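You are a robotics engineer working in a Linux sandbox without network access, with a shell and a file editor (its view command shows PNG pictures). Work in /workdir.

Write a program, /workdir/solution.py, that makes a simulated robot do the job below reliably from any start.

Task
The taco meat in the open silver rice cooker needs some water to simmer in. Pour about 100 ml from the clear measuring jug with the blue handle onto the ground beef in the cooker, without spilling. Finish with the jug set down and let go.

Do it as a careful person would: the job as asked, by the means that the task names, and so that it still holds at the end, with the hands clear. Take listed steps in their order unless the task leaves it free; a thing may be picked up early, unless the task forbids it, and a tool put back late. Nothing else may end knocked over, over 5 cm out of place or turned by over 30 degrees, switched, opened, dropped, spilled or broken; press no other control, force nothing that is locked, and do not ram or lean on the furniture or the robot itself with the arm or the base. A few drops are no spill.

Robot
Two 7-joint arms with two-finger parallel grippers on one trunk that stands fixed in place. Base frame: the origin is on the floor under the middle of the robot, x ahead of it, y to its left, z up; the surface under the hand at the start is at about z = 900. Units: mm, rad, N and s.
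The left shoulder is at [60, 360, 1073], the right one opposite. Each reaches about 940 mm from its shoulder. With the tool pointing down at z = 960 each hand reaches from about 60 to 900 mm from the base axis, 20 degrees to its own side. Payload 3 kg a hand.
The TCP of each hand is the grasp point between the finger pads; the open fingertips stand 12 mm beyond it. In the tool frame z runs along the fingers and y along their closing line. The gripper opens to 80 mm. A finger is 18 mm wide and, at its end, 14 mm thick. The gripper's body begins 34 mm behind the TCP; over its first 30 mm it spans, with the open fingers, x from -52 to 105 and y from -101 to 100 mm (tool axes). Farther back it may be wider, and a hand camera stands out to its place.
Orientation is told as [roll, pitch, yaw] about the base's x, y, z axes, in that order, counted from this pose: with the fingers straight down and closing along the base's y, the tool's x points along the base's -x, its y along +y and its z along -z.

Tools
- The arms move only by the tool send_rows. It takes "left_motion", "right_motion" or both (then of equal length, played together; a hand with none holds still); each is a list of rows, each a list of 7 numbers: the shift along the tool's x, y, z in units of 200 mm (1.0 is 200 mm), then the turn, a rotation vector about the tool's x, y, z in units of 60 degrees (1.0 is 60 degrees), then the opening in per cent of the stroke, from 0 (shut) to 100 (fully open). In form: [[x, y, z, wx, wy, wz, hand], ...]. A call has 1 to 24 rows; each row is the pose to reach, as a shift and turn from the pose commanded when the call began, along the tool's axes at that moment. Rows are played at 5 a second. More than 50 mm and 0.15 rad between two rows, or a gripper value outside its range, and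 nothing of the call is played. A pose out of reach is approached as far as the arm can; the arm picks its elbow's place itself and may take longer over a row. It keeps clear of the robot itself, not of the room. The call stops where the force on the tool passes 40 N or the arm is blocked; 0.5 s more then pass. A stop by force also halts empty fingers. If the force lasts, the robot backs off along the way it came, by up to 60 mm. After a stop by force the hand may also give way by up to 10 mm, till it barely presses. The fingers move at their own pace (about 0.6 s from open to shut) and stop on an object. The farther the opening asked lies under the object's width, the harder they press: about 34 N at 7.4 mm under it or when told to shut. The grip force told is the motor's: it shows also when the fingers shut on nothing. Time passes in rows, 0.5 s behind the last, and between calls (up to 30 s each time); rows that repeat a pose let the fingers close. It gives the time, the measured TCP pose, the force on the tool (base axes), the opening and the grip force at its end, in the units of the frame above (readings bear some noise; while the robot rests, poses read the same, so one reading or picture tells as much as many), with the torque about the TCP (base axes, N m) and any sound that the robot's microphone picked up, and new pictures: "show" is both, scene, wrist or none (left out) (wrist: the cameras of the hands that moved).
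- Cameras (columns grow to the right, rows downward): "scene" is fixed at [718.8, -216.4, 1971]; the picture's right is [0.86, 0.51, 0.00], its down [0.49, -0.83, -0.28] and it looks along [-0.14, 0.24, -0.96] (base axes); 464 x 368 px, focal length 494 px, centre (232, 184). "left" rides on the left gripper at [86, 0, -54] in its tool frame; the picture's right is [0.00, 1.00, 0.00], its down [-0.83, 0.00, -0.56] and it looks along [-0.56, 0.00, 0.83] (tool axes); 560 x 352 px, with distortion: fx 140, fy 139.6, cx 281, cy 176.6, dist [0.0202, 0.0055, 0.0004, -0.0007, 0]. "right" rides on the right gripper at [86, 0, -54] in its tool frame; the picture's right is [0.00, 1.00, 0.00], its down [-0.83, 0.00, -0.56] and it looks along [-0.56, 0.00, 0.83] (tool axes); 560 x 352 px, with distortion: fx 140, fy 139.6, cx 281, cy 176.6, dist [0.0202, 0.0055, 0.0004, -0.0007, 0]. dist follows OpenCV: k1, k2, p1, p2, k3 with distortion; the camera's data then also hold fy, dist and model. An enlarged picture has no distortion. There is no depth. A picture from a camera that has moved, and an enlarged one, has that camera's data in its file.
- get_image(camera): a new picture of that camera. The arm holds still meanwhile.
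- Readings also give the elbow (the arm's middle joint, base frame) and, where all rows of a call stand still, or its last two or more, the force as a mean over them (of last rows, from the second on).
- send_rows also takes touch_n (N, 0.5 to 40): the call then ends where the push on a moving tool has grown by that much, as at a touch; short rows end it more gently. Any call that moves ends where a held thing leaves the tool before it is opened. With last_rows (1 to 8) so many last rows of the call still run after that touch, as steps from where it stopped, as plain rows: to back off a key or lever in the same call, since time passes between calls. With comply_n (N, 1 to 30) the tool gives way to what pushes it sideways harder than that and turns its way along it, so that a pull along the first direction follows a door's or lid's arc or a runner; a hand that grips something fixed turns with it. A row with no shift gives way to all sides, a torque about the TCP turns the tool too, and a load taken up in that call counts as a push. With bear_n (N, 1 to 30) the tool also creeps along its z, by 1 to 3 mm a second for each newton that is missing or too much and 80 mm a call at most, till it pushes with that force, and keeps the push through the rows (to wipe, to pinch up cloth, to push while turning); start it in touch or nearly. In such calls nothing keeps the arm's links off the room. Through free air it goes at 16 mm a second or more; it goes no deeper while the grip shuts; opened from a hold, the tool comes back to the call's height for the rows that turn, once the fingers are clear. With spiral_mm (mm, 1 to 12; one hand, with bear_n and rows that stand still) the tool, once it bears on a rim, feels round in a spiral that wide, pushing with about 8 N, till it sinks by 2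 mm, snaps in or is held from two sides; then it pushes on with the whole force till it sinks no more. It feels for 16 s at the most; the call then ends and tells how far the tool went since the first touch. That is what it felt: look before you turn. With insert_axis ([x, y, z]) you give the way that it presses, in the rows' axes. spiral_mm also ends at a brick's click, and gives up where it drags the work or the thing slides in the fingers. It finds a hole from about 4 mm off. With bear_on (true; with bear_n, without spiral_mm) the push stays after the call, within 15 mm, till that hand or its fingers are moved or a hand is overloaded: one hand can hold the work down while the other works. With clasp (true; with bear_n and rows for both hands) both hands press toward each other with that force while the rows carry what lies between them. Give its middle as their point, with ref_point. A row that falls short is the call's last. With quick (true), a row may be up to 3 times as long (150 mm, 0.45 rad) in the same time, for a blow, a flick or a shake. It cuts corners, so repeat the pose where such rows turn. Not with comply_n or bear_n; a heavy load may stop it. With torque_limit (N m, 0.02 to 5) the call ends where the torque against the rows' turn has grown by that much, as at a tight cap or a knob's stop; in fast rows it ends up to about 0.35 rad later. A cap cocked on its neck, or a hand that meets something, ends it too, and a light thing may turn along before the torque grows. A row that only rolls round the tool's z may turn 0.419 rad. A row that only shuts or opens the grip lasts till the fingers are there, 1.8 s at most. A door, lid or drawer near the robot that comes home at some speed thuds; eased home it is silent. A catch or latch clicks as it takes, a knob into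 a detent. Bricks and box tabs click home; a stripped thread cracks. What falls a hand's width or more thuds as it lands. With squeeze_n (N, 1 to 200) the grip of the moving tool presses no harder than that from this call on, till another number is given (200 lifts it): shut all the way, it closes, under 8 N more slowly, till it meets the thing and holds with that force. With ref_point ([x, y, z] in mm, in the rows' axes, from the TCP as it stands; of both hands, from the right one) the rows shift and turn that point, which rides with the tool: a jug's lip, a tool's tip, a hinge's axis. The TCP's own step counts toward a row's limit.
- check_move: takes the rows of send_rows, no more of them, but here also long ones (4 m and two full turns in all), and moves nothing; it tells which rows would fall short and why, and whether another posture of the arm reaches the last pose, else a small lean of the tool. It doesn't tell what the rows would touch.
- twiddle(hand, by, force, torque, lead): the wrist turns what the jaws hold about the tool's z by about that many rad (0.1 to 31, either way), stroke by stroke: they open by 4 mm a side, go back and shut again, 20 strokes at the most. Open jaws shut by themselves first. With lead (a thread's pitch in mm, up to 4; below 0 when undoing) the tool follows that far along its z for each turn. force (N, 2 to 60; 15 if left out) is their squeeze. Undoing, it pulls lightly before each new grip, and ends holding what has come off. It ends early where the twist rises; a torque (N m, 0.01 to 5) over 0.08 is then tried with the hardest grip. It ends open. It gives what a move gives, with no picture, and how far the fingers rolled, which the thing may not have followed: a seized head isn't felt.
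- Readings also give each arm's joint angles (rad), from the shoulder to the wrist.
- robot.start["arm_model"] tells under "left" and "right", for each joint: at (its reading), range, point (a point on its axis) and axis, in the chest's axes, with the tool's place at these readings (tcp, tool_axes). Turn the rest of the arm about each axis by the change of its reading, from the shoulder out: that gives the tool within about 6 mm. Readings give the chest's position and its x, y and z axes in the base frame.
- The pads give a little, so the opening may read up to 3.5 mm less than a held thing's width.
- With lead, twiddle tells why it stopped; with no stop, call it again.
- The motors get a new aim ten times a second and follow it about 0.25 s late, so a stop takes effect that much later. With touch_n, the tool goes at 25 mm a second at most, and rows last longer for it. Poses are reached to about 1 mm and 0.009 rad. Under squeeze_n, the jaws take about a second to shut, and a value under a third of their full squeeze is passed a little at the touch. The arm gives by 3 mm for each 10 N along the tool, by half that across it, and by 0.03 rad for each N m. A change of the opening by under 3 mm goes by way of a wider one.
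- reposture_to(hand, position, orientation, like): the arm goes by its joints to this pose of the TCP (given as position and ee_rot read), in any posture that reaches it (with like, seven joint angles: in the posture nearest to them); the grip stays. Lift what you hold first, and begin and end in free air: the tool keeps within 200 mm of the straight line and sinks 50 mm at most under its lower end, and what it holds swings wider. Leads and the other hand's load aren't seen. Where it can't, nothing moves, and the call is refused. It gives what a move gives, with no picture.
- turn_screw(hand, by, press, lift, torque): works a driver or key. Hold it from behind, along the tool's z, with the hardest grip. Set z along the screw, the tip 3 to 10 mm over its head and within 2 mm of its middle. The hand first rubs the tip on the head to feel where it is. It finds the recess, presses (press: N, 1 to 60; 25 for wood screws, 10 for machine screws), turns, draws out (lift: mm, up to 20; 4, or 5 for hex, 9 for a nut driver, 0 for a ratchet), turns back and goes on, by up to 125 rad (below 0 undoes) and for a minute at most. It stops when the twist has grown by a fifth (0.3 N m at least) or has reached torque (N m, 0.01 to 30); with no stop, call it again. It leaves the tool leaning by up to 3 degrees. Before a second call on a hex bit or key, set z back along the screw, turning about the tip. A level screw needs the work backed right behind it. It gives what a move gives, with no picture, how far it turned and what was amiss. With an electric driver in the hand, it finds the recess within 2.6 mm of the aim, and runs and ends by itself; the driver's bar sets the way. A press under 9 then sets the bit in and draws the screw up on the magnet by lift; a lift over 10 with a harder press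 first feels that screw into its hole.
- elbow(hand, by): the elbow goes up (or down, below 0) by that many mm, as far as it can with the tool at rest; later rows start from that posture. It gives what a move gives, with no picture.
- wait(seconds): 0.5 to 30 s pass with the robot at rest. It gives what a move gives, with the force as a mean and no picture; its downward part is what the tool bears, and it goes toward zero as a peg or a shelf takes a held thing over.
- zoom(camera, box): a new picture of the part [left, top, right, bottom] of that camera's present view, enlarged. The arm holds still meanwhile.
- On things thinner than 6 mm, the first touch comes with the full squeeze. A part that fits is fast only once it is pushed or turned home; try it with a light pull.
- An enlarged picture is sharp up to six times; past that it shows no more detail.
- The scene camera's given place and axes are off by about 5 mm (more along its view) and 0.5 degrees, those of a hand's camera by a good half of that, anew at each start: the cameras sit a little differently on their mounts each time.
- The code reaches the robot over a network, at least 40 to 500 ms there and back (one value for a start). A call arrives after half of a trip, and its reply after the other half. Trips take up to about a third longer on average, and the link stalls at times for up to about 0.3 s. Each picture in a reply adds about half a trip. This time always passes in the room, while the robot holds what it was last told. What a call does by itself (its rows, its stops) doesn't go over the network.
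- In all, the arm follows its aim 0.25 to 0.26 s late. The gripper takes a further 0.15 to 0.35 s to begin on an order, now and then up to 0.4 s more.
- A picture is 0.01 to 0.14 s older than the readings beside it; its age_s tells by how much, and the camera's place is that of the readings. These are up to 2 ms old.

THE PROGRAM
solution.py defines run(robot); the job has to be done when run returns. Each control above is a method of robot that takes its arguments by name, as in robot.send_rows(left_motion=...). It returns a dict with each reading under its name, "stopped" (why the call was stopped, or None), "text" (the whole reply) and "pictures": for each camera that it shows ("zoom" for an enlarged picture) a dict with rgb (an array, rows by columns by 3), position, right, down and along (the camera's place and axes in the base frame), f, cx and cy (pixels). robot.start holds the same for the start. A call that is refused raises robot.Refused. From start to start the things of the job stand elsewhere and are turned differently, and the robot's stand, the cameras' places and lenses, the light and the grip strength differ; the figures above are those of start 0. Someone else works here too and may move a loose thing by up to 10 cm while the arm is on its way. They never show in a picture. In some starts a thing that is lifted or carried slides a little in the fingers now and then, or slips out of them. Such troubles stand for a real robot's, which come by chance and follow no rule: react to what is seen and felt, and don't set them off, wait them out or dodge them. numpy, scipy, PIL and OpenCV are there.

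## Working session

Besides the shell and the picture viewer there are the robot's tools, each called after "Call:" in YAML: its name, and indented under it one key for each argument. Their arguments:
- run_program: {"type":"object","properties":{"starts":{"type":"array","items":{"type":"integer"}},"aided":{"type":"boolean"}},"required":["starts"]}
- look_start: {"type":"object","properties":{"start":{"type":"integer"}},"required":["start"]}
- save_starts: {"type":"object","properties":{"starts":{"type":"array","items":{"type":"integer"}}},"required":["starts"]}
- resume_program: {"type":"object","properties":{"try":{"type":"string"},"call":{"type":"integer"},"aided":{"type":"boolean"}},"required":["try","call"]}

Start 0 reads:
t: 0.0
left_position: [493.1, 223.8, 1389.8]
left_ee_rot: [0.0, 0.0, 0.0]
left_wrist_force: [0.5, -0.7, 0.7]
left_moment: [0.03, -0.04, 0.0]
left_finger_gap: 79.9
left_gripper_force: 0.1
left_joint angles: [0.136, -0.176, 0.141, 1.426, 0.026, 1.888, 0.283]
left_elbow: [82.9, 344.1, 1400.0]
right_position: [478.2, -192.8, 1391.1]
right_ee_rot: [0.0, 0.0, 0.0]
right_wrist_force: [-0.2, -0.3, 0.5]
right_moment: [0.02, 0.0, -0.01]
right_finger_gap: 80.5
right_gripper_force: 0.2
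right_joint angles: [0.171, -0.185, 0.173, 1.431, 0.033, 1.894, 0.353]
right_elbow: [79.2, -342.2, 1399.4]
chest position: [-0.1, -0.1, 1073.1]
chest axes: [[1.0, -0.0002, 0.0], [0.0002, 1.0, 0.0], [0.0, 0.0, 1.0]]
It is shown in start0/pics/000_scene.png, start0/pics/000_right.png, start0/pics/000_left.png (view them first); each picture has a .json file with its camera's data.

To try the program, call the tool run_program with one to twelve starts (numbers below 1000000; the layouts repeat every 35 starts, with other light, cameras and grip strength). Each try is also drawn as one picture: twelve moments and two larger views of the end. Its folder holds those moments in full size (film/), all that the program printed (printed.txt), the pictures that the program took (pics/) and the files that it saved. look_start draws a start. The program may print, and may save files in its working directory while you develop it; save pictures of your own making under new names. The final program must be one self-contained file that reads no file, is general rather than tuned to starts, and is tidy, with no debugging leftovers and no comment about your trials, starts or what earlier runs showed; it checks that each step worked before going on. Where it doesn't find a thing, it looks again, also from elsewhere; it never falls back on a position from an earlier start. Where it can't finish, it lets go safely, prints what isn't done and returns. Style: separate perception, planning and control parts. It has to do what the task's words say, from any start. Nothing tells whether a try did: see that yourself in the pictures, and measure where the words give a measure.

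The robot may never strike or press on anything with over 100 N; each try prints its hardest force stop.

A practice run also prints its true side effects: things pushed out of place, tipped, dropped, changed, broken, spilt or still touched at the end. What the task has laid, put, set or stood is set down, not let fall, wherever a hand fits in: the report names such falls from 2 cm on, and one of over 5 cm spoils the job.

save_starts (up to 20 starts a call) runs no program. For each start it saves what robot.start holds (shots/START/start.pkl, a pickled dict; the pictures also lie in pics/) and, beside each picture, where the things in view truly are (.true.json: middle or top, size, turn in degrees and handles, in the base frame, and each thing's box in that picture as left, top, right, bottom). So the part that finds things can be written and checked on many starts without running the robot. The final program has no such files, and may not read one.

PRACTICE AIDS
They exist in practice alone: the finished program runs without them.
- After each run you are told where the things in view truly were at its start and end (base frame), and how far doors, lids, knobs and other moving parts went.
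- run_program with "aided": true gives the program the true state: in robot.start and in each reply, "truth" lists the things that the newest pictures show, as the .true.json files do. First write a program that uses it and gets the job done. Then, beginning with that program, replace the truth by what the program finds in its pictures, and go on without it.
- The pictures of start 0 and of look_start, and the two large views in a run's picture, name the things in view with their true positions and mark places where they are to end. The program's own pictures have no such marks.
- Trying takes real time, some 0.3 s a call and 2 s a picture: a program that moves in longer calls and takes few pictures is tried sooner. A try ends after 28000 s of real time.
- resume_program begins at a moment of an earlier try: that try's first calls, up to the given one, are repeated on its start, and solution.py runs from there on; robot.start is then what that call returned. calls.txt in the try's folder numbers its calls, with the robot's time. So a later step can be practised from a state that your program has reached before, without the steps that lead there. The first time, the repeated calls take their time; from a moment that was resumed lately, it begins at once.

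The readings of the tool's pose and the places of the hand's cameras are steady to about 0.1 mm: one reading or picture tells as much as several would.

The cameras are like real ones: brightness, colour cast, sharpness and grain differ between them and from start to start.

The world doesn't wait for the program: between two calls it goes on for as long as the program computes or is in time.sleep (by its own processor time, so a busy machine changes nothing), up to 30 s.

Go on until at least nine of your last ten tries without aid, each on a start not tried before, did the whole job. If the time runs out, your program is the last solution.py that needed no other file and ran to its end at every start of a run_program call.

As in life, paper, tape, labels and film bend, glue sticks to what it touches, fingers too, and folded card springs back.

```bash
cd /workdir; ls -laR . | head -50; cat start0/pics/*.json; nproc; free -g; python3 -V
```

```text
.:
total 16
drwxr-xr-x  4 agent agent 4096 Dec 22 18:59 .
drwxr-xr-x 22 root  root  4096 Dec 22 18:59 ..
drwxr-xr-x  2 agent agent 4096 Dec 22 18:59 pics
drwxr-xr-x  3 agent agent 4096 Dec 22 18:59 start0

./pics:
total 8
drwxr-xr-x 2 agent agent 4096 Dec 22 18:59 .
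drwxr-xr-x 4 agent agent 4096 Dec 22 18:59 ..

./start0:
total 12
drwxr-xr-x 3 agent agent 4096 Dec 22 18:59 .
drwxr-xr-x 4 agent agent 4096 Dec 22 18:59 ..
drwxr-xr-x 2 agent agent 4096 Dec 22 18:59 pics

./start0/pics:
total 944
drwxr-xr-x 2 agent agent   4096 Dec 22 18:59 .
drwxr-xr-x 3 agent agent   4096 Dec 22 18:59 ..
-rw-r--r-- 1 agent agent    271 Jan  1  1970 000_left.json
-rw-r--r-- 1 agent agent 296933 Jan  1  1970 000_left.png
-rw-r--r-- 1 agent agent    272 Jan  1  1970 000_right.json
-rw-r--r-- 1 agent agent 296129 Jan  1  1970 000_right.png
-rw-r--r-- 1 agent agent    196 Jan  1  1970 000_scene.json
-rw-r--r-- 1 agent agent 345757 Jan  1  1970 000_scene.png
{"position": [407.4, 224.1, 1443.7], "right": [0.0016, 1.0, 0.0025], "down": [0.8266, -0.0027, 0.5629], "along": [0.5629, 0.0012, -0.8266], "f": 140.0, "cx": 281.0, "cy": 176.6, "fy": 139.6, "dist": [0.0202, 0.0055, 0.0004, -0.0007, 0], "model": "radial", "age_s": 0.113}{"position": [391.7, -192.6, 1446.4], "right": [0.0018, 1.0, 0.0021], "down": [0.8264, -0.0027, 0.5631], "along": [0.5631, 0.0007, -0.8264], "f": 140.0, "cx": 281.0, "cy": 176.6, "fy": 139.6, "dist": [0.0202, 0.0055, 0.0004, -0.0007, 0], "model": "radial", "age_s": 0.097}{"position": [718.8, -216.4, 1971.0], "right": [0.8621, 0.5068, 0.0], "down": [0.4864, -0.8274, -0.2808], "along": [-0.1423, 0.2421, -0.9598], "f": 493.8, "cx": 232.0, "cy": 184.0, "age_s": 0.115}2
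               total        used        free      shared  buff/cache   available
Mem:               3           0           3           0           0           3
Swap:              0           0           0
Python 3.13.15
```

View /workdir/start0/pics/000_scene.png

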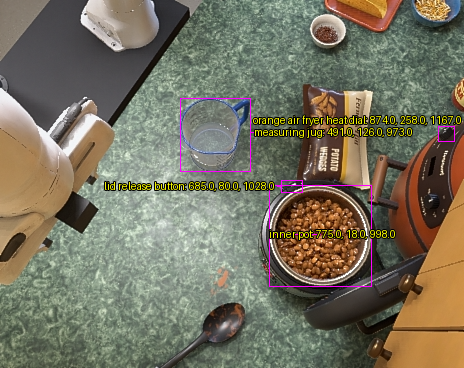

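View /workdir/start0/pics/000_right.png

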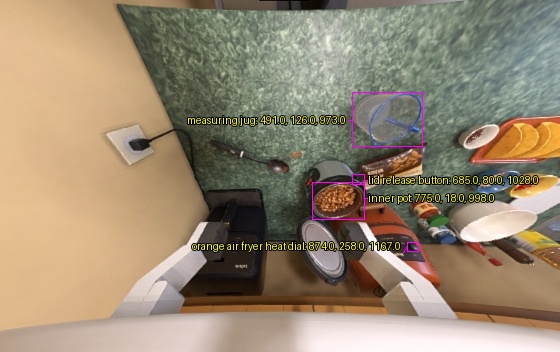

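View /workdir/start0/pics/000_left.png

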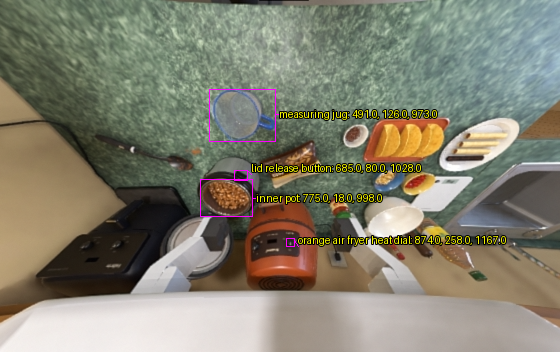

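Call:
save_starts:
  starts: [0,1,2,3,4,5,6,7,8,9,10,11,12,13,14,15,16,17,18,19]

```text
shots/0: start.pkl, pics/000_scene.true.json, pics/000_right.true.json, pics/000_left.true.json
shots/1: start.pkl, pics/000_scene.true.json, pics/000_right.true.json, pics/000_left.true.json
shots/2: start.pkl, pics/000_scene.true.json, pics/000_right.true.json, pics/000_left.true.json
shots/3: start.pkl, pics/000_scene.true.json, pics/000_right.true.json, pics/000_left.true.json
shots/4: start.pkl, pics/000_scene.true.json, pics/000_right.true.json, pics/000_left.true.json
shots/5: start.pkl, pics/000_scene.true.json, pics/000_right.true.json, pics/000_left.true.json
shots/6: start.pkl, pics/000_scene.true.json, pics/000_right.true.json, pics/000_left.true.json
shots/7: start.pkl, pics/000_scene.true.json, pics/000_right.true.json, pics/000_left.true.json
shots/8: start.pkl, pics/000_scene.true.json, pics/000_right.true.json, pics/000_left.true.json
shots/9: start.pkl, pics/000_scene.true.json, pics/000_right.true.json, pics/000_left.true.json
shots/10: start.pkl, pics/000_scene.true.json, pics/000_right.true.json, pics/000_left.true.json
shots/11: start.pkl, pics/000_scene.true.json, pics/000_right.true.json, pics/000_left.true.json
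shots/12: start.pkl, pics/000_scene.true.json, pics/000_right.true.json, pics/000_left.true.json
shots/13: start.pkl, pics/000_scene.true.json, pics/000_right.true.json, pics/000_left.true.json
shots/14: start.pkl, pics/000_scene.true.json, pics/000_right.true.json, pics/000_left.true.json
shots/15: start.pkl, pics/000_scene.true.json, pics/000_right.true.json, pics/000_left.true.json
shots/16: start.pkl, pics/000_scene.true.json, pics/000_right.true.json, pics/000_left.true.json
shots/17: start.pkl, pics/000_scene.true.json, pics/000_right.true.json, pics/000_left.true.json
shots/18: start.pkl, pics/000_scene.true.json, pics/000_right.true.json, pics/000_left.true.json
shots/19: start.pkl, pics/000_scene.true.json, pics/000_right.true.json, pics/000_left.true.json
```

```bash
cd /workdir; ls shots shots/0 shots/0/* pics | head -80; cat shots/0/pics/*.true.json 2>/dev/null || cat shots/0/*.true.json
```

```text
shots/0/start.pkl

pics:

shots:
0
1
10
11
12
13
14
15
16
17
18
19
2
3
4
5
6
7
8
9

shots/0:
pics
start.pkl

shots/0/pics:
000_left.json
000_left.png
000_left.true.json
000_right.json
000_right.png
000_right.true.json
000_scene.json
000_scene.png
000_scene.true.json
{"time_s": 0.0, "things": [{"name": "measuring jug", "centre": [491.0, 126.0, 973.0], "size": [166.0, 120.0, 145.0], "yaw": 70.0, "tilt": 0, "foot_top_z": [900.0, 1045.0], "handles": [[517.0, 197.0, 988.0]], "box": [209, 89, 275, 141]}, {"name": "inner pot", "centre": [775.0, 18.0, 998.0], "size": [188.0, 188.0, 124.0], "yaw": -125.0, "tilt": 0, "foot_top_z": [936.0, 1059.0], "box": [200, 179, 252, 216]}, {"name": "lid release button", "centre": [685.0, 80.0, 1028.0], "handles": [[681.0, 83.0, 1028.0]], "moves": "slides", "axis": [0.82, -0.57, 0.0], "now": -0.0, "shut_open": [0.0, 4.0], "box": [234,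 170, 247, 180]}, {"name": "orange air fryer heat dial", "centre": [874.0, 258.0, 1167.0], "handles": [[873.0, 258.0, 1167.0]], "moves": "turns", "axis": [0.95, -0.19, -0.24], "pivot": [880.0, 257.0, 1165.0], "now": 0.0, "shut_open": [0.0, 240.0], "box": [286, 238, 294, 246]}]}{"time_s": 0.0, "things": [{"name": "measuring jug", "centre": [491.0, 126.0, 973.0], "size": [166.0, 120.0, 145.0], "yaw": 70.0, "tilt": 0, "foot_top_z": [900.0, 1045.0], "handles": [[517.0, 197.0, 988.0]], "box": [352, 92, 422, 146]}, {"name": "inner pot", "centre": [775.0, 18.0, 998.0], "size": [188.0, 188.0, 124.0], "yaw": -125.0, "tilt": 0, "foot_top_z": [936.0, 1059.0], "box": [312, 182, 364, 219]}, {"name": "lid release button", "centre": [685.0, 80.0, 1028.0], "handles": [[681.0, 83.0, 1028.0]], "moves": "slides", "axis": [0.82, -0.57, 0.0], "now": -0.0, "shut_open": [0.0, 4.0], "box": [352, 174, 364, 184]}, {"name": "orange air fryer heat dial", "centre": [874.0, 258.0, 1167.0], "handles": [[873.0, 258.0, 1167.0]], "moves": "turns", "axis": [0.95, -0.19, -0.24], "pivot": [880.0, 257.0, 1165.0], "now": 0.0, "shut_open": [0.0, 240.0], "box": [407, 242, 418, 251]}]}{"time_s": 0.0, "things": [{"name": "measuring jug", "centre": [491.0, 126.0, 973.0], "size": [166.0, 120.0, 145.0], "yaw": 70.0, "tilt": 0, "foot_top_z": [900.0, 1045.0], "handles": [[517.0, 197.0, 988.0]], "box": [180, 98, 250, 171]}, {"name": "inner pot", "centre": [775.0, 18.0, 998.0], "size": [188.0, 188.0, 124.0], "yaw": -125.0, "tilt": 0, "foot_top_z": [936.0, 1059.0], "box": [269, 185, 371, 286]}, {"name": "lid release button", "centre": [685.0, 80.0, 1028.0], "handles": [[681.0, 83.0, 1028.0]], "moves": "slides", "axis": [0.82, -0.57, 0.0], "now": -0.0, "shut_open": [0.0, 4.0], "box": [281, 180, 302, 192]}, {"name": "orange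 air fryer heat dial", "centre": [874.0, 258.0, 1167.0], "handles": [[873.0, 258.0, 1167.0]], "moves": "turns", "axis": [0.95, -0.19, -0.24], "pivot": [880.0, 257.0, 1165.0], "now": 0.0, "shut_open": [0.0, 240.0], "box": [438, 126, 454, 141]}]}
```

Call:
save_starts:
  starts: [20,21,22,23,24,25,26,27,28,29,30,31,32,33,34,35,36,37,38,39]

```text
shots/20: start.pkl, pics/000_scene.true.json, pics/000_right.true.json, pics/000_left.true.json
shots/21: start.pkl, pics/000_scene.true.json, pics/000_right.true.json, pics/000_left.true.json
shots/22: start.pkl, pics/000_scene.true.json, pics/000_right.true.json, pics/000_left.true.json
shots/23: start.pkl, pics/000_scene.true.json, pics/000_right.true.json, pics/000_left.true.json
shots/24: start.pkl, pics/000_scene.true.json, pics/000_right.true.json, pics/000_left.true.json
shots/25: start.pkl, pics/000_scene.true.json, pics/000_right.true.json, pics/000_left.true.json
shots/26: start.pkl, pics/000_scene.true.json, pics/000_right.true.json, pics/000_left.true.json
shots/27: start.pkl, pics/000_scene.true.json, pics/000_right.true.json, pics/000_left.true.json
shots/28: start.pkl, pics/000_scene.true.json, pics/000_right.true.json, pics/000_left.true.json
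shots/29: start.pkl, pics/000_scene.true.json, pics/000_right.true.json, pics/000_left.true.json
shots/30: start.pkl, pics/000_scene.true.json, pics/000_right.true.json, pics/000_left.true.json
shots/31: start.pkl, pics/000_scene.true.json, pics/000_right.true.json, pics/000_left.true.json
shots/32: start.pkl, pics/000_scene.true.json, pics/000_right.true.json, pics/000_left.true.json
shots/33: start.pkl, pics/000_scene.true.json, pics/000_right.true.json, pics/000_left.true.json
shots/34: start.pkl, pics/000_scene.true.json, pics/000_right.true.json, pics/000_left.true.json
shots/35: start.pkl, pics/000_scene.true.json, pics/000_right.true.json, pics/000_left.true.json
shots/36: start.pkl, pics/000_scene.true.json, pics/000_right.true.json, pics/000_left.true.json
shots/37: start.pkl, pics/000_scene.true.json, pics/000_right.true.json, pics/000_left.true.json
shots/38: start.pkl, pics/000_scene.true.json, pics/000_right.true.json, pics/000_left.true.json
shots/39: start.pkl, pics/000_scene.true.json, pics/000_right.true.json, pics/000_left.true.json
```

```bash
cd /workdir; cat > summ.py <<'E'
import pickle, json, numpy as np, glob, sys
for s in range(40):
    try: d=pickle.load(open(f'shots/{s}/start.pkl','rb'))
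    except Exception as e: continue
    th={}
    for c in ['scene','left','right']:
        for t in json.load(open(f'shots/{s}/pics/000_{c}.true.json'))['things']:
            th.setdefault(t['name'],t)
    j=th.get('measuring jug'); p=th.get('inner pot')
    sc=d['pictures']['scene']
    print(s,'jug',j and (j['centre'],j['size'],j['yaw'],j['foot_top_z'],j['handles']),'pot',p and (p['centre'],p['size'],p['yaw'],p['foot_top_z']), 'cam',np.round(sc['position']), 'L',d['left_position'],'R',d['right_position'], d['chest position'])
d=pickle.load(open('shots/0/start.pkl','rb'))
for k,v in d.items():
    if k!='pictures': print(k,v)
for k,v in d['pictures'].items(): print(k,{a:(b if a!='rgb' else b.shape) for a,b in v.items()})
E
python3 summ.py
```

```text
0 jug ([491.0, 126.0, 973.0], [166.0, 120.0, 145.0], 70.0, [900.0, 1045.0], [[517.0, 197.0, 988.0]]) pot ([775.0, 18.0, 998.0], [188.0, 188.0, 124.0], -125.0, [936.0, 1059.0]) cam [ 719. -216. 1971.] L [493.1, 223.8, 1389.8] R [478.2, -192.8, 1391.1] [-0.1, -0.1, 1073.1]
1 jug ([432.0, -196.0, 973.0], [166.0, 120.0, 145.0], -107.0, [900.0, 1045.0], [[411.0, -268.0, 988.0]]) pot ([825.0, 18.0, 998.0], [188.0, 188.0, 124.0], -124.0, [936.0, 1059.0]) cam [ 750. -139. 2023.] L [477.3, 86.7, 1296.3] R [442.7, -300.3, 1382.5] [0.2, -0.1, 1073.1]
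2 jug ([465.0, 48.0, 973.0], [166.0, 120.0, 145.0], -161.0, [900.0, 1045.0], [[394.0, 23.0, 988.0]]) pot ([775.0, 18.0, 998.0], [188.0, 188.0, 124.0], -124.0, [936.0, 1059.0]) cam [ 729. -140. 1990.] L [442.3, 199.8, 1375.3] R [447.9, -186.4, 1374.5] [-0.1, 0.0, 1073.0]
3 jug ([530.0, -71.0, 973.0], [166.0, 120.0, 145.0], -10.0, [900.0, 1045.0], [[603.0, -84.0, 988.0]]) pot ([825.0, -32.0, 998.0], [188.0, 188.0, 124.0], -125.0, [936.0, 1059.0]) cam [ 816. -300. 1956.] L [460.9, 152.4, 1342.9] R [501.3, -239.6, 1370.6] [-0.0, -0.0, 1072.9]
4 jug ([464.0, -6.0, 973.0], [166.0, 120.0, 145.0], -82.0, [900.0, 1045.0], [[475.0, -80.0, 988.0]]) pot ([825.0, 18.0, 998.0], [188.0, 188.0, 124.0], -124.0, [936.0, 1059.0]) cam [ 769.  -12. 2024.] L [456.0, 166.2, 1393.7] R [446.9, -188.6, 1393.2] [0.2, 0.2, 1073.0]
5 jug ([484.0, -99.0, 973.0], [166.0, 120.0, 145.0], 43.0, [900.0, 1045.0], [[538.0, -48.0, 988.0]]) pot ([825.0, 18.0, 998.0], [188.0, 188.0, 124.0], -124.0, [936.0, 1059.0]) cam [ 456.   34. 2021.] L [464.7, 139.4, 1316.2] R [440.7, -202.9, 1369.5] [0.1, -0.0, 1073.1]
6 jug ([348.0, 142.0, 973.0], [166.0, 120.0, 145.0], 39.0, [900.0, 1045.0], [[406.0, 190.0, 988.0]]) pot ([775.0, 68.0, 998.0], [188.0, 188.0, 124.0], -125.0, [936.0, 1059.0]) cam [ 477. -115. 2067.] L [464.4, 280.8, 1348.1] R [398.0, -101.0, 1394.2] [0.1, 0.1, 1073.2]
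7 jug ([556.0, -137.0, 973.0], [166.0, 120.0, 145.0], -168.0, [900.0, 1045.0], [[482.0, -153.0, 988.0]]) pot ([875.0, -32.0, 998.0], [188.0, 188.0, 124.0], -124.0, [936.0, 1059.0]) cam [ 807. -350. 1955.] L [465.3, 137.5, 1386.3] R [442.8, -303.0, 1356.8] [0.2, 0.0, 1072.9]
8 jug ([374.0, 25.0, 973.0], [166.0, 120.0, 145.0], -167.0, [900.0, 1045.0], [[300.0, 9.0, 988.0]]) pot ([775.0, 68.0, 998.0], [188.0, 188.0, 124.0], -125.0, [936.0, 1059.0]) cam [ 757.   70. 2036.] L [514.5, 319.7, 1315.5] R [535.3, -158.1, 1313.2] [0.1, 0.1, 1072.9]
9 jug ([406.0, 105.0, 973.0], [166.0, 120.0, 145.0], 106.0, [900.0, 1045.0], [[385.0, 177.0, 988.0]]) pot ([825.0, -32.0, 998.0], [188.0, 188.0, 124.0], -124.0, [936.0, 1059.0]) cam [ 772. -245. 2026.] L [428.0, 228.3, 1384.8] R [471.6, -216.9, 1325.7] [0.0, -0.0, 1072.9]
10 jug ([375.0, -17.0, 973.0], [166.0, 120.0, 145.0], 64.0, [900.0, 1045.0], [[409.0, 50.0, 988.0]]) pot ([775.0, 18.0, 998.0], [188.0, 188.0, 124.0], -124.0, [936.0, 1059.0]) cam [ 767.  -38. 2026.] L [457.5, 161.0, 1362.9] R [521.3, -178.6, 1296.4] [0.0, 0.0, 1072.9]
11 jug ([451.0, 94.0, 973.0], [166.0, 120.0, 145.0], -84.0, [900.0, 1045.0], [[459.0, 19.0, 988.0]]) pot ([825.0, 18.0, 998.0], [188.0, 188.0, 124.0], -124.0, [936.0, 1059.0]) cam [ 742. -220. 2008.] L [477.4, 202.3, 1375.1] R [459.3, -156.0, 1390.9] [-0.0, -0.1, 1073.0]
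12 jug ([381.0, 190.0, 973.0], [166.0, 120.0, 145.0], 46.0, [900.0, 1045.0], [[434.0, 244.0, 988.0]]) pot ([775.0, 18.0, 998.0], [188.0, 188.0, 124.0], -124.0, [936.0, 1059.0]) cam [ 767.  209. 2054.] L [498.5, 322.0, 1300.2] R [466.0, -134.9, 1346.0] [-0.0, 0.1, 1073.2]
13 jug ([555.0, 107.0, 973.0], [166.0, 120.0, 145.0], 77.0, [900.0, 1045.0], [[571.0, 181.0, 988.0]]) pot ([825.0, 18.0, 998.0], [188.0, 188.0, 124.0], -125.0, [936.0, 1059.0]) cam [ 808.  135. 1987.] L [472.1, 214.5, 1382.4] R [489.6, -165.2, 1300.2] [-0.1, 0.1, 1072.8]
14 jug ([488.0, 36.0, 973.0], [166.0, 120.0, 145.0], 10.0, [900.0, 1045.0], [[562.0, 48.0, 988.0]]) pot ([775.0, 18.0, 998.0], [188.0, 188.0, 124.0], -124.0, [936.0, 1059.0]) cam [ 279.    4. 1994.] L [554.2, 305.3, 1333.0] R [459.0, -156.7, 1332.1] [0.1, -0.1, 1073.0]
15 jug ([358.0, -341.0, 973.0], [166.0, 120.0, 145.0], -70.0, [900.0, 1045.0], [[383.0, -411.0, 988.0]]) pot ([775.0, -32.0, 998.0], [188.0, 188.0, 124.0], -124.0, [936.0, 1059.0]) cam [ 515.    9. 2031.] L [482.0, 55.7, 1340.4] R [498.0, -480.1, 1345.7] [0.0, 0.2, 1073.0]
16 jug ([489.0, -118.0, 973.0], [166.0, 120.0, 145.0], 96.0, [900.0, 1045.0], [[481.0, -44.0, 988.0]]) pot ([875.0, 68.0, 998.0], [188.0, 188.0, 124.0], -124.0, [936.0, 1059.0]) cam [ 748.  -85. 2033.] L [463.1, 144.5, 1374.2] R [454.5, -169.5, 1349.3] [-0.0, 0.0, 1073.0]
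17 jug ([402.0, 31.0, 973.0], [166.0, 120.0, 145.0], 52.0, [900.0, 1045.0], [[448.0, 90.0, 988.0]]) pot ([825.0, 18.0, 998.0], [188.0, 188.0, 124.0], -124.0, [936.0, 1059.0]) cam [ 465.  -23. 2081.] L [444.7, 193.8, 1370.0] R [466.8, -131.5, 1371.1] [-0.0, 0.1, 1073.0]
18 jug ([470.0, 154.0, 973.0], [166.0, 120.0, 145.0], 122.0, [900.0, 1045.0], [[431.0, 217.0, 988.0]]) pot ([775.0, 68.0, 998.0], [188.0, 188.0, 124.0], -124.0, [936.0, 1059.0]) cam [ 758.  107. 2017.] L [436.5, 331.9, 1314.8] R [395.7, -108.9, 1394.3] [0.1, 0.1, 1073.0]
19 jug ([493.0, -224.0, 973.0], [166.0, 120.0, 145.0], -51.0, [900.0, 1045.0], [[541.0, -282.0, 988.0]]) pot ([825.0, 18.0, 998.0], [188.0, 188.0, 124.0], -124.0, [936.0, 1059.0]) cam [ 695. -194. 2007.] L [470.5, 119.1, 1355.8] R [476.9, -232.7, 1368.6] [-0.0, -0.0, 1073.0]
20 jug ([461.0, 43.0, 973.0], [166.0, 120.0, 145.0], -24.0, [900.0, 1045.0], [[529.0, 12.0, 988.0]]) pot ([775.0, 18.0, 998.0], [188.0, 188.0, 124.0], -125.0, [936.0, 1059.0]) cam [ 512.  197. 2032.] L [468.4, 263.1, 1343.2] R [514.0, -167.0, 1365.6] [-0.1, -0.1, 1073.0]
21 jug ([451.0, 95.0, 973.0], [166.0, 120.0, 145.0], 166.0, [900.0, 1045.0], [[378.0, 113.0, 988.0]]) pot ([825.0, 68.0, 998.0], [188.0, 188.0, 124.0], -124.0, [936.0, 1059.0]) cam [ 752.  -66. 2020.] L [475.8, 215.3, 1379.3] R [465.0, -138.9, 1364.9] [0.1, -0.1, 1073.0]
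22 jug ([476.0, -145.0, 973.0], [166.0, 120.0, 145.0], -115.0, [900.0, 1045.0], [[444.0, -213.0, 988.0]]) pot ([825.0, 18.0, 998.0], [188.0, 188.0, 124.0], -124.0, [936.0, 1059.0]) cam [ 639. -230. 2009.] L [462.0, 147.6, 1375.3] R [525.5, -312.0, 1296.2] [0.1, 0.0, 1072.8]
23 jug ([323.0, 143.0, 973.0], [166.0, 120.0, 145.0], 168.0, [900.0, 1045.0], [[249.0, 159.0, 988.0]]) pot ([775.0, 68.0, 998.0], [188.0, 188.0, 124.0], -125.0, [936.0, 1059.0]) cam [ 584.  151. 2091.] L [406.3, 265.1, 1372.8] R [481.0, -62.7, 1314.0] [-0.0, -0.1, 1073.0]
24 jug ([452.0, -179.0, 973.0], [166.0, 120.0, 145.0], -39.0, [900.0, 1045.0], [[511.0, -226.0, 988.0]]) pot ([825.0, -32.0, 998.0], [188.0, 188.0, 124.0], -125.0, [936.0, 1059.0]) cam [ 511. -235. 2031.] L [475.9, 94.7, 1301.5] R [508.8, -360.3, 1359.5] [0.1, -0.1, 1073.0]
25 jug ([471.0, -189.0, 973.0], [166.0, 120.0, 145.0], 134.0, [900.0, 1045.0], [[418.0, -135.0, 988.0]]) pot ([825.0, 68.0, 998.0], [188.0, 188.0, 124.0], -125.0, [936.0, 1059.0]) cam [ 752. -141. 2002.] L [542.7, 181.1, 1294.4] R [472.7, -255.9, 1343.9] [0.1, -0.1, 1073.0]
26 jug ([458.0, -187.0, 973.0], [166.0, 120.0, 145.0], -96.0, [900.0, 1045.0], [[450.0, -261.0, 988.0]]) pot ([825.0, -32.0, 998.0], [188.0, 188.0, 124.0], -124.0, [936.0, 1059.0]) cam [ 483.  221. 1987.] L [463.8, 142.7, 1374.5] R [511.4, -265.3, 1391.6] [0.0, -0.1, 1073.1]
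27 jug ([539.0, 197.0, 973.0], [166.0, 120.0, 145.0], -37.0, [900.0, 1045.0], [[599.0, 152.0, 988.0]]) pot ([875.0, 68.0, 998.0], [188.0, 188.0, 124.0], -125.0, [936.0, 1059.0]) cam [ 686. -121. 2035.] L [521.3, 391.5, 1344.3] R [408.1, -45.1, 1347.5] [0.1, -0.1, 1072.9]
28 jug ([467.0, -128.0, 973.0], [166.0, 120.0, 145.0], -112.0, [900.0, 1045.0], [[439.0, -198.0, 988.0]]) pot ([825.0, 18.0, 998.0], [188.0, 188.0, 124.0], -124.0, [936.0, 1059.0]) cam [ 765.   -7. 2010.] L [452.1, 176.1, 1387.3] R [455.5, -292.2, 1358.3] [0.0, -0.1, 1073.1]
29 jug ([447.0, -3.0, 973.0], [166.0, 120.0, 145.0], -72.0, [900.0, 1045.0], [[470.0, -74.0, 988.0]]) pot ([825.0, -32.0, 998.0], [188.0, 188.0, 124.0], -124.0, [936.0, 1059.0]) cam [ 734. -117. 2044.] L [465.3, 136.5, 1331.9] R [451.3, -177.2, 1378.7] [0.1, -0.1, 1073.0]
30 jug ([530.0, 156.0, 973.0], [166.0, 120.0, 145.0], -94.0, [900.0, 1045.0], [[525.0, 81.0, 988.0]]) pot ([875.0, 68.0, 998.0], [188.0, 188.0, 124.0], -124.0, [936.0, 1059.0]) cam [ 840.  298. 2047.] L [532.6, 412.2, 1368.5] R [475.5, -96.6, 1355.1] [0.0, 0.0, 1073.1]
31 jug ([589.0, 96.0, 973.0], [166.0, 120.0, 145.0], -78.0, [900.0, 1045.0], [[605.0, 22.0, 988.0]]) pot ([875.0, -32.0, 998.0], [188.0, 188.0, 124.0], -124.0, [936.0, 1059.0]) cam [ 472. -405. 2293.] L [452.3, 175.2, 1379.5] R [452.4, -174.9, 1341.5] [-0.0, -0.1, 1073.1]
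32 jug ([478.0, -110.0, 973.0], [166.0, 120.0, 145.0], -164.0, [900.0, 1045.0], [[406.0, -131.0, 988.0]]) pot ([825.0, 18.0, 998.0], [188.0, 188.0, 124.0], -125.0, [936.0, 1059.0]) cam [ 441.   70. 2003.] L [470.4, 118.2, 1379.8] R [574.6, -224.5, 1305.3] [-0.0, 0.0, 1072.9]
33 jug ([396.0, 1.0, 973.0], [166.0, 120.0, 145.0], -59.0, [900.0, 1045.0], [[434.0, -63.0, 988.0]]) pot ([825.0, 18.0, 998.0], [188.0, 188.0, 124.0], -124.0, [936.0, 1059.0]) cam [ 477.  148. 2099.] L [523.1, 282.5, 1328.9] R [466.1, -134.8, 1346.7] [-0.0, -0.2, 1072.8]
34 jug ([559.0, -300.0, 973.0], [166.0, 120.0, 145.0], -1.0, [900.0, 1045.0], [[634.0, -301.0, 988.0]]) pot ([875.0, 18.0, 998.0], [188.0, 188.0, 124.0], -124.0, [936.0, 1059.0]) cam [ 662. -411. 1959.] L [465.7, 135.7, 1352.2] R [450.2, -252.2, 1339.3] [0.1, -0.0, 1072.8]
35 jug ([491.0, 127.0, 973.0], [166.0, 120.0, 145.0], 70.0, [900.0, 1045.0], [[517.0, 197.0, 988.0]]) pot ([775.0, 18.0, 998.0], [188.0, 188.0, 124.0], -124.0, [936.0, 1059.0]) cam [ 619.  -42. 2031.] L [475.2, 286.9, 1315.1] R [462.9, -145.4, 1381.9] [0.3, 0.0, 1072.9]
36 jug ([432.0, -196.0, 973.0], [166.0, 120.0, 145.0], -107.0, [900.0, 1045.0], [[411.0, -268.0, 988.0]]) pot ([825.0, 18.0, 998.0], [188.0, 188.0, 124.0], -125.0, [936.0, 1059.0]) cam [ 756. -251. 2013.] L [403.2, 75.8, 1374.1] R [571.8, -401.9, 1324.4] [-0.1, -0.1, 1073.1]
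37 jug ([465.0, 48.0, 973.0], [166.0, 120.0, 145.0], -161.0, [900.0, 1045.0], [[394.0, 23.0, 988.0]]) pot ([775.0, 18.0, 998.0], [188.0, 188.0, 124.0], -124.0, [936.0, 1059.0]) cam [ 740. -131. 1992.] L [531.4, 200.3, 1289.8] R [561.5, -155.0, 1308.0] [0.4, 0.1, 1073.0]
38 jug ([530.0, -71.0, 973.0], [166.0, 120.0, 145.0], -10.0, [900.0, 1045.0], [[603.0, -84.0, 988.0]]) pot ([825.0, -32.0, 998.0], [188.0, 188.0, 124.0], -124.0, [936.0, 1059.0]) cam [ 544. -285. 1985.] L [453.6, 172.3, 1361.5] R [415.3, -251.0, 1348.0] [0.1, -0.2, 1072.9]
39 jug ([464.0, -6.0, 973.0], [166.0, 120.0, 145.0], -82.0, [900.0, 1045.0], [[475.0, -80.0, 988.0]]) pot ([825.0, 18.0, 998.0], [188.0, 188.0, 124.0], -124.0, [936.0, 1059.0]) cam [ 442.  137. 2047.] L [518.6, 256.3, 1310.3] R [458.8, -158.1, 1331.3] [0.1, -0.1, 1073.0]
stopped None
text t: 0.0
left_position: [493.1, 223.8, 1389.8]
left_ee_rot: [0.0, 0.0, 0.0]
left_wrist_force: [0.5, -0.7, 0.7]
left_moment: [0.03, -0.04, 0.0]
left_finger_gap: 79.9
left_gripper_force: 0.1
left_joint angles: [0.136, -0.176, 0.141, 1.426, 0.026, 1.888, 0.283]
left_elbow: [82.9, 344.1, 1400.0]
right_position: [478.2, -192.8, 1391.1]
right_ee_rot: [0.0, 0.0, 0.0]
right_wrist_force: [-0.2, -0.3, 0.5]
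right_moment: [0.02, 0.0, -0.01]
right_finger_gap: 80.5
right_gripper_force: 0.2
right_joint angles: [0.171, -0.185, 0.173, 1.431, 0.033, 1.894, 0.353]
right_elbow: [79.2, -342.2, 1399.4]
chest position: [-0.1, -0.1, 1073.1]
chest axes: [[1.0, -0.0002, 0.0], [0.0002, 1.0, 0.0], [0.0, 0.0, 1.0]]
t 0.0
left_position [493.1, 223.8, 1389.8]
left_ee_rot [0.0, 0.0, 0.0]
left_wrist_force [0.5, -0.7, 0.7]
left_moment [0.03, -0.04, 0.0]
left_finger_gap 79.9
left_gripper_force 0.1
left_joint angles [0.136, -0.176, 0.141, 1.426, 0.026, 1.888, 0.283]
left_elbow [82.9, 344.1, 1400.0]
right_position [478.2, -192.8, 1391.1]
right_ee_rot [0.0, 0.0, 0.0]
right_wrist_force [-0.2, -0.3, 0.5]
right_moment [0.02, 0.0, -0.01]
right_finger_gap 80.5
right_gripper_force 0.2
right_joint angles [0.171, -0.185, 0.173, 1.431, 0.033, 1.894, 0.353]
right_elbow [79.2, -342.2, 1399.4]
chest position [-0.1, -0.1, 1073.1]
chest axes [[1.0, -0.0002, 0.0], [0.0002, 1.0, 0.0], [0.0, 0.0, 1.0]]
arm_model {'left': {'at': [0.13614, -0.17541, 0.14085, 1.42663, 0.02583, 1.88845, 0.28274], 'range': [[-2.86234, 2.86234], [-1.72788, 1.72788], [-2.86234, 2.86234], [0.10472, 3.03687], [-2.86234, 2.86234], [-0.57596, 3.12414], [-3.64774, 2.07694]], 'point': [[60.0, 360.0, 0.0], [60.0, 360.0, 0.0], [5.3, 367.5, 311.1], [83.5, 345.1, 325.4], [408.4, 248.4, 523.8], [408.4, 248.4, 523.8], [492.9, 223.8, 416.8]], 'axis': [[0.0, 0.0, -1.0], [0.1357, 0.9907, 0.0], [0.173, -0.0237, -0.9846], [0.2713, 0.9622, 0.0245], [-0.9121, 0.2652, -0.3125], [0.2792, 0.9602, 0.0], [-0.0001, 0.0, 1.0]], 'slides': [False, False, False, False, False, False, False], 'tcp': [492.9, 223.8, 316.8], 'tool_axes': [[-1.0, 0.0002, -0.0001], [0.0002, 1.0, 0.0], [0.0001, 0.0, -1.0]]}, 'right': {'at': [0.17191, -0.18483, 0.17261, 1.43082, 0.03334, 1.89281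, 0.35238], 'range': [[-2.86234, 2.86234], [-1.72788, 1.72788], [-2.86234, 2.86234], [0.10472, 3.03687], [-2.86234, 2.86234], [-0.57596, 3.12414], [-3.64774, 2.07694]], 'point': [[60.0, -360.0, 0.0], [60.0, -360.0, 0.0], [2.8, -369.9, 310.6], [79.1, -342.3, 325.6], [395.6, -223.1, 525.3], [395.6, -223.1, 525.3], [478.2, -192.7, 418.3]], 'axis': [[0.0, 0.0, 1.0], [-0.171, 0.9853, 0.0], [-0.181, -0.0314, 0.983], [-0.3348, 0.9417, -0.0316], [0.8904, 0.3272, 0.3164], [-0.3449, 0.9386, 0.0], [-0.0001, 0.0, -1.0]], 'slides': [False, False, False, False, False, False, False], 'tcp': [478.2, -192.7, 318.3], 'tool_axes': [[-1.0, 0.0003, 0.0001], [0.0003, 1.0, 0.0], [-0.0001, 0.0, -1.0]]}}
scene {'position': array([ 718.8, -216.4, 1971. ]), 'right': array([0.8621, 0.5068, 0.    ]), 'down': array([ 0.4864, -0.8274, -0.2808]), 'along': array([-0.1423,  0.2421, -0.9598]), 'f': 493.8, 'cx': 232.0, 'cy': 184.0, 'age_s': 0.115, 'rgb': (368, 464, 3)}
right {'position': array([ 391.7, -192.6, 1446.4]), 'right': array([0.0018, 1.    , 0.0021]), 'down': array([ 0.8264, -0.0027,  0.5631]), 'along': array([ 5.631e-01,  7.000e-04, -8.264e-01]), 'f': 140.0, 'cx': 281.0, 'cy': 176.6, 'fy': 139.6, 'dist': array([ 0.0202,  0.0055,  0.0004, -0.0007,  0.    ]), 'model': 'radial', 'age_s': 0.097, 'rgb': (352, 560, 3)}
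left {'position': array([ 407.4,  224.1, 1443.7]), 'right': array([0.0016, 1.    , 0.0025]), 'down': array([ 0.8266, -0.0027,  0.5629]), 'along': array([ 0.5629,  0.0012, -0.8266]), 'f': 140.0, 'cx': 281.0, 'cy': 176.6, 'fy': 139.6, 'dist': array([ 0.0202,  0.0055,  0.0004, -0.0007,  0.    ]), 'model': 'radial', 'age_s': 0.113, 'rgb': (352, 560, 3)}
```

```bash
cd /workdir; mkdir -p v; cat > mont.py <<'E'
import sys, numpy as np
from PIL import Image, ImageDraw
def mont(files, out, cols=4, scale=1.0, labels=None):
    ims=[Image.open(f).convert('RGB') if isinstance(f,str) else Image.fromarray(f) for f in files]
    ims=[im.resize((int(im.width*scale),int(im.height*scale)),Image.LANCZOS) for im in ims]
    w=max(i.width for i in ims);h=max(i.height for i in ims)
    rows=(len(ims)+cols-1)//cols
    M=Image.new('RGB',(w*cols,h*rows))
    d=ImageDraw.Draw(M)
    for k,im in enumerate(ims):
        M.paste(im,((k%cols)*w,(k//cols)*h))
        d.text(((k%cols)*w+3,(k//cols)*h+3),str(labels[k] if labels else k),fill=(255,255,0))
    M.save(out)
if __name__=='__main__':
    mont(sys.argv[4:],sys.argv[1],int(sys.argv[2]),float(sys.argv[3]),[f.split('/')[-1] for f in sys.argv[4:]])
E
python3 -c "
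from mont import mont
for a in range(3):
    r=list(range(a*12,a*12+12))
    mont([f'shots/{s}/pics/000_scene.png' for s in r],f'v/scene{a}.png',4,1.0,r)
"
```

```text
(no output)
```

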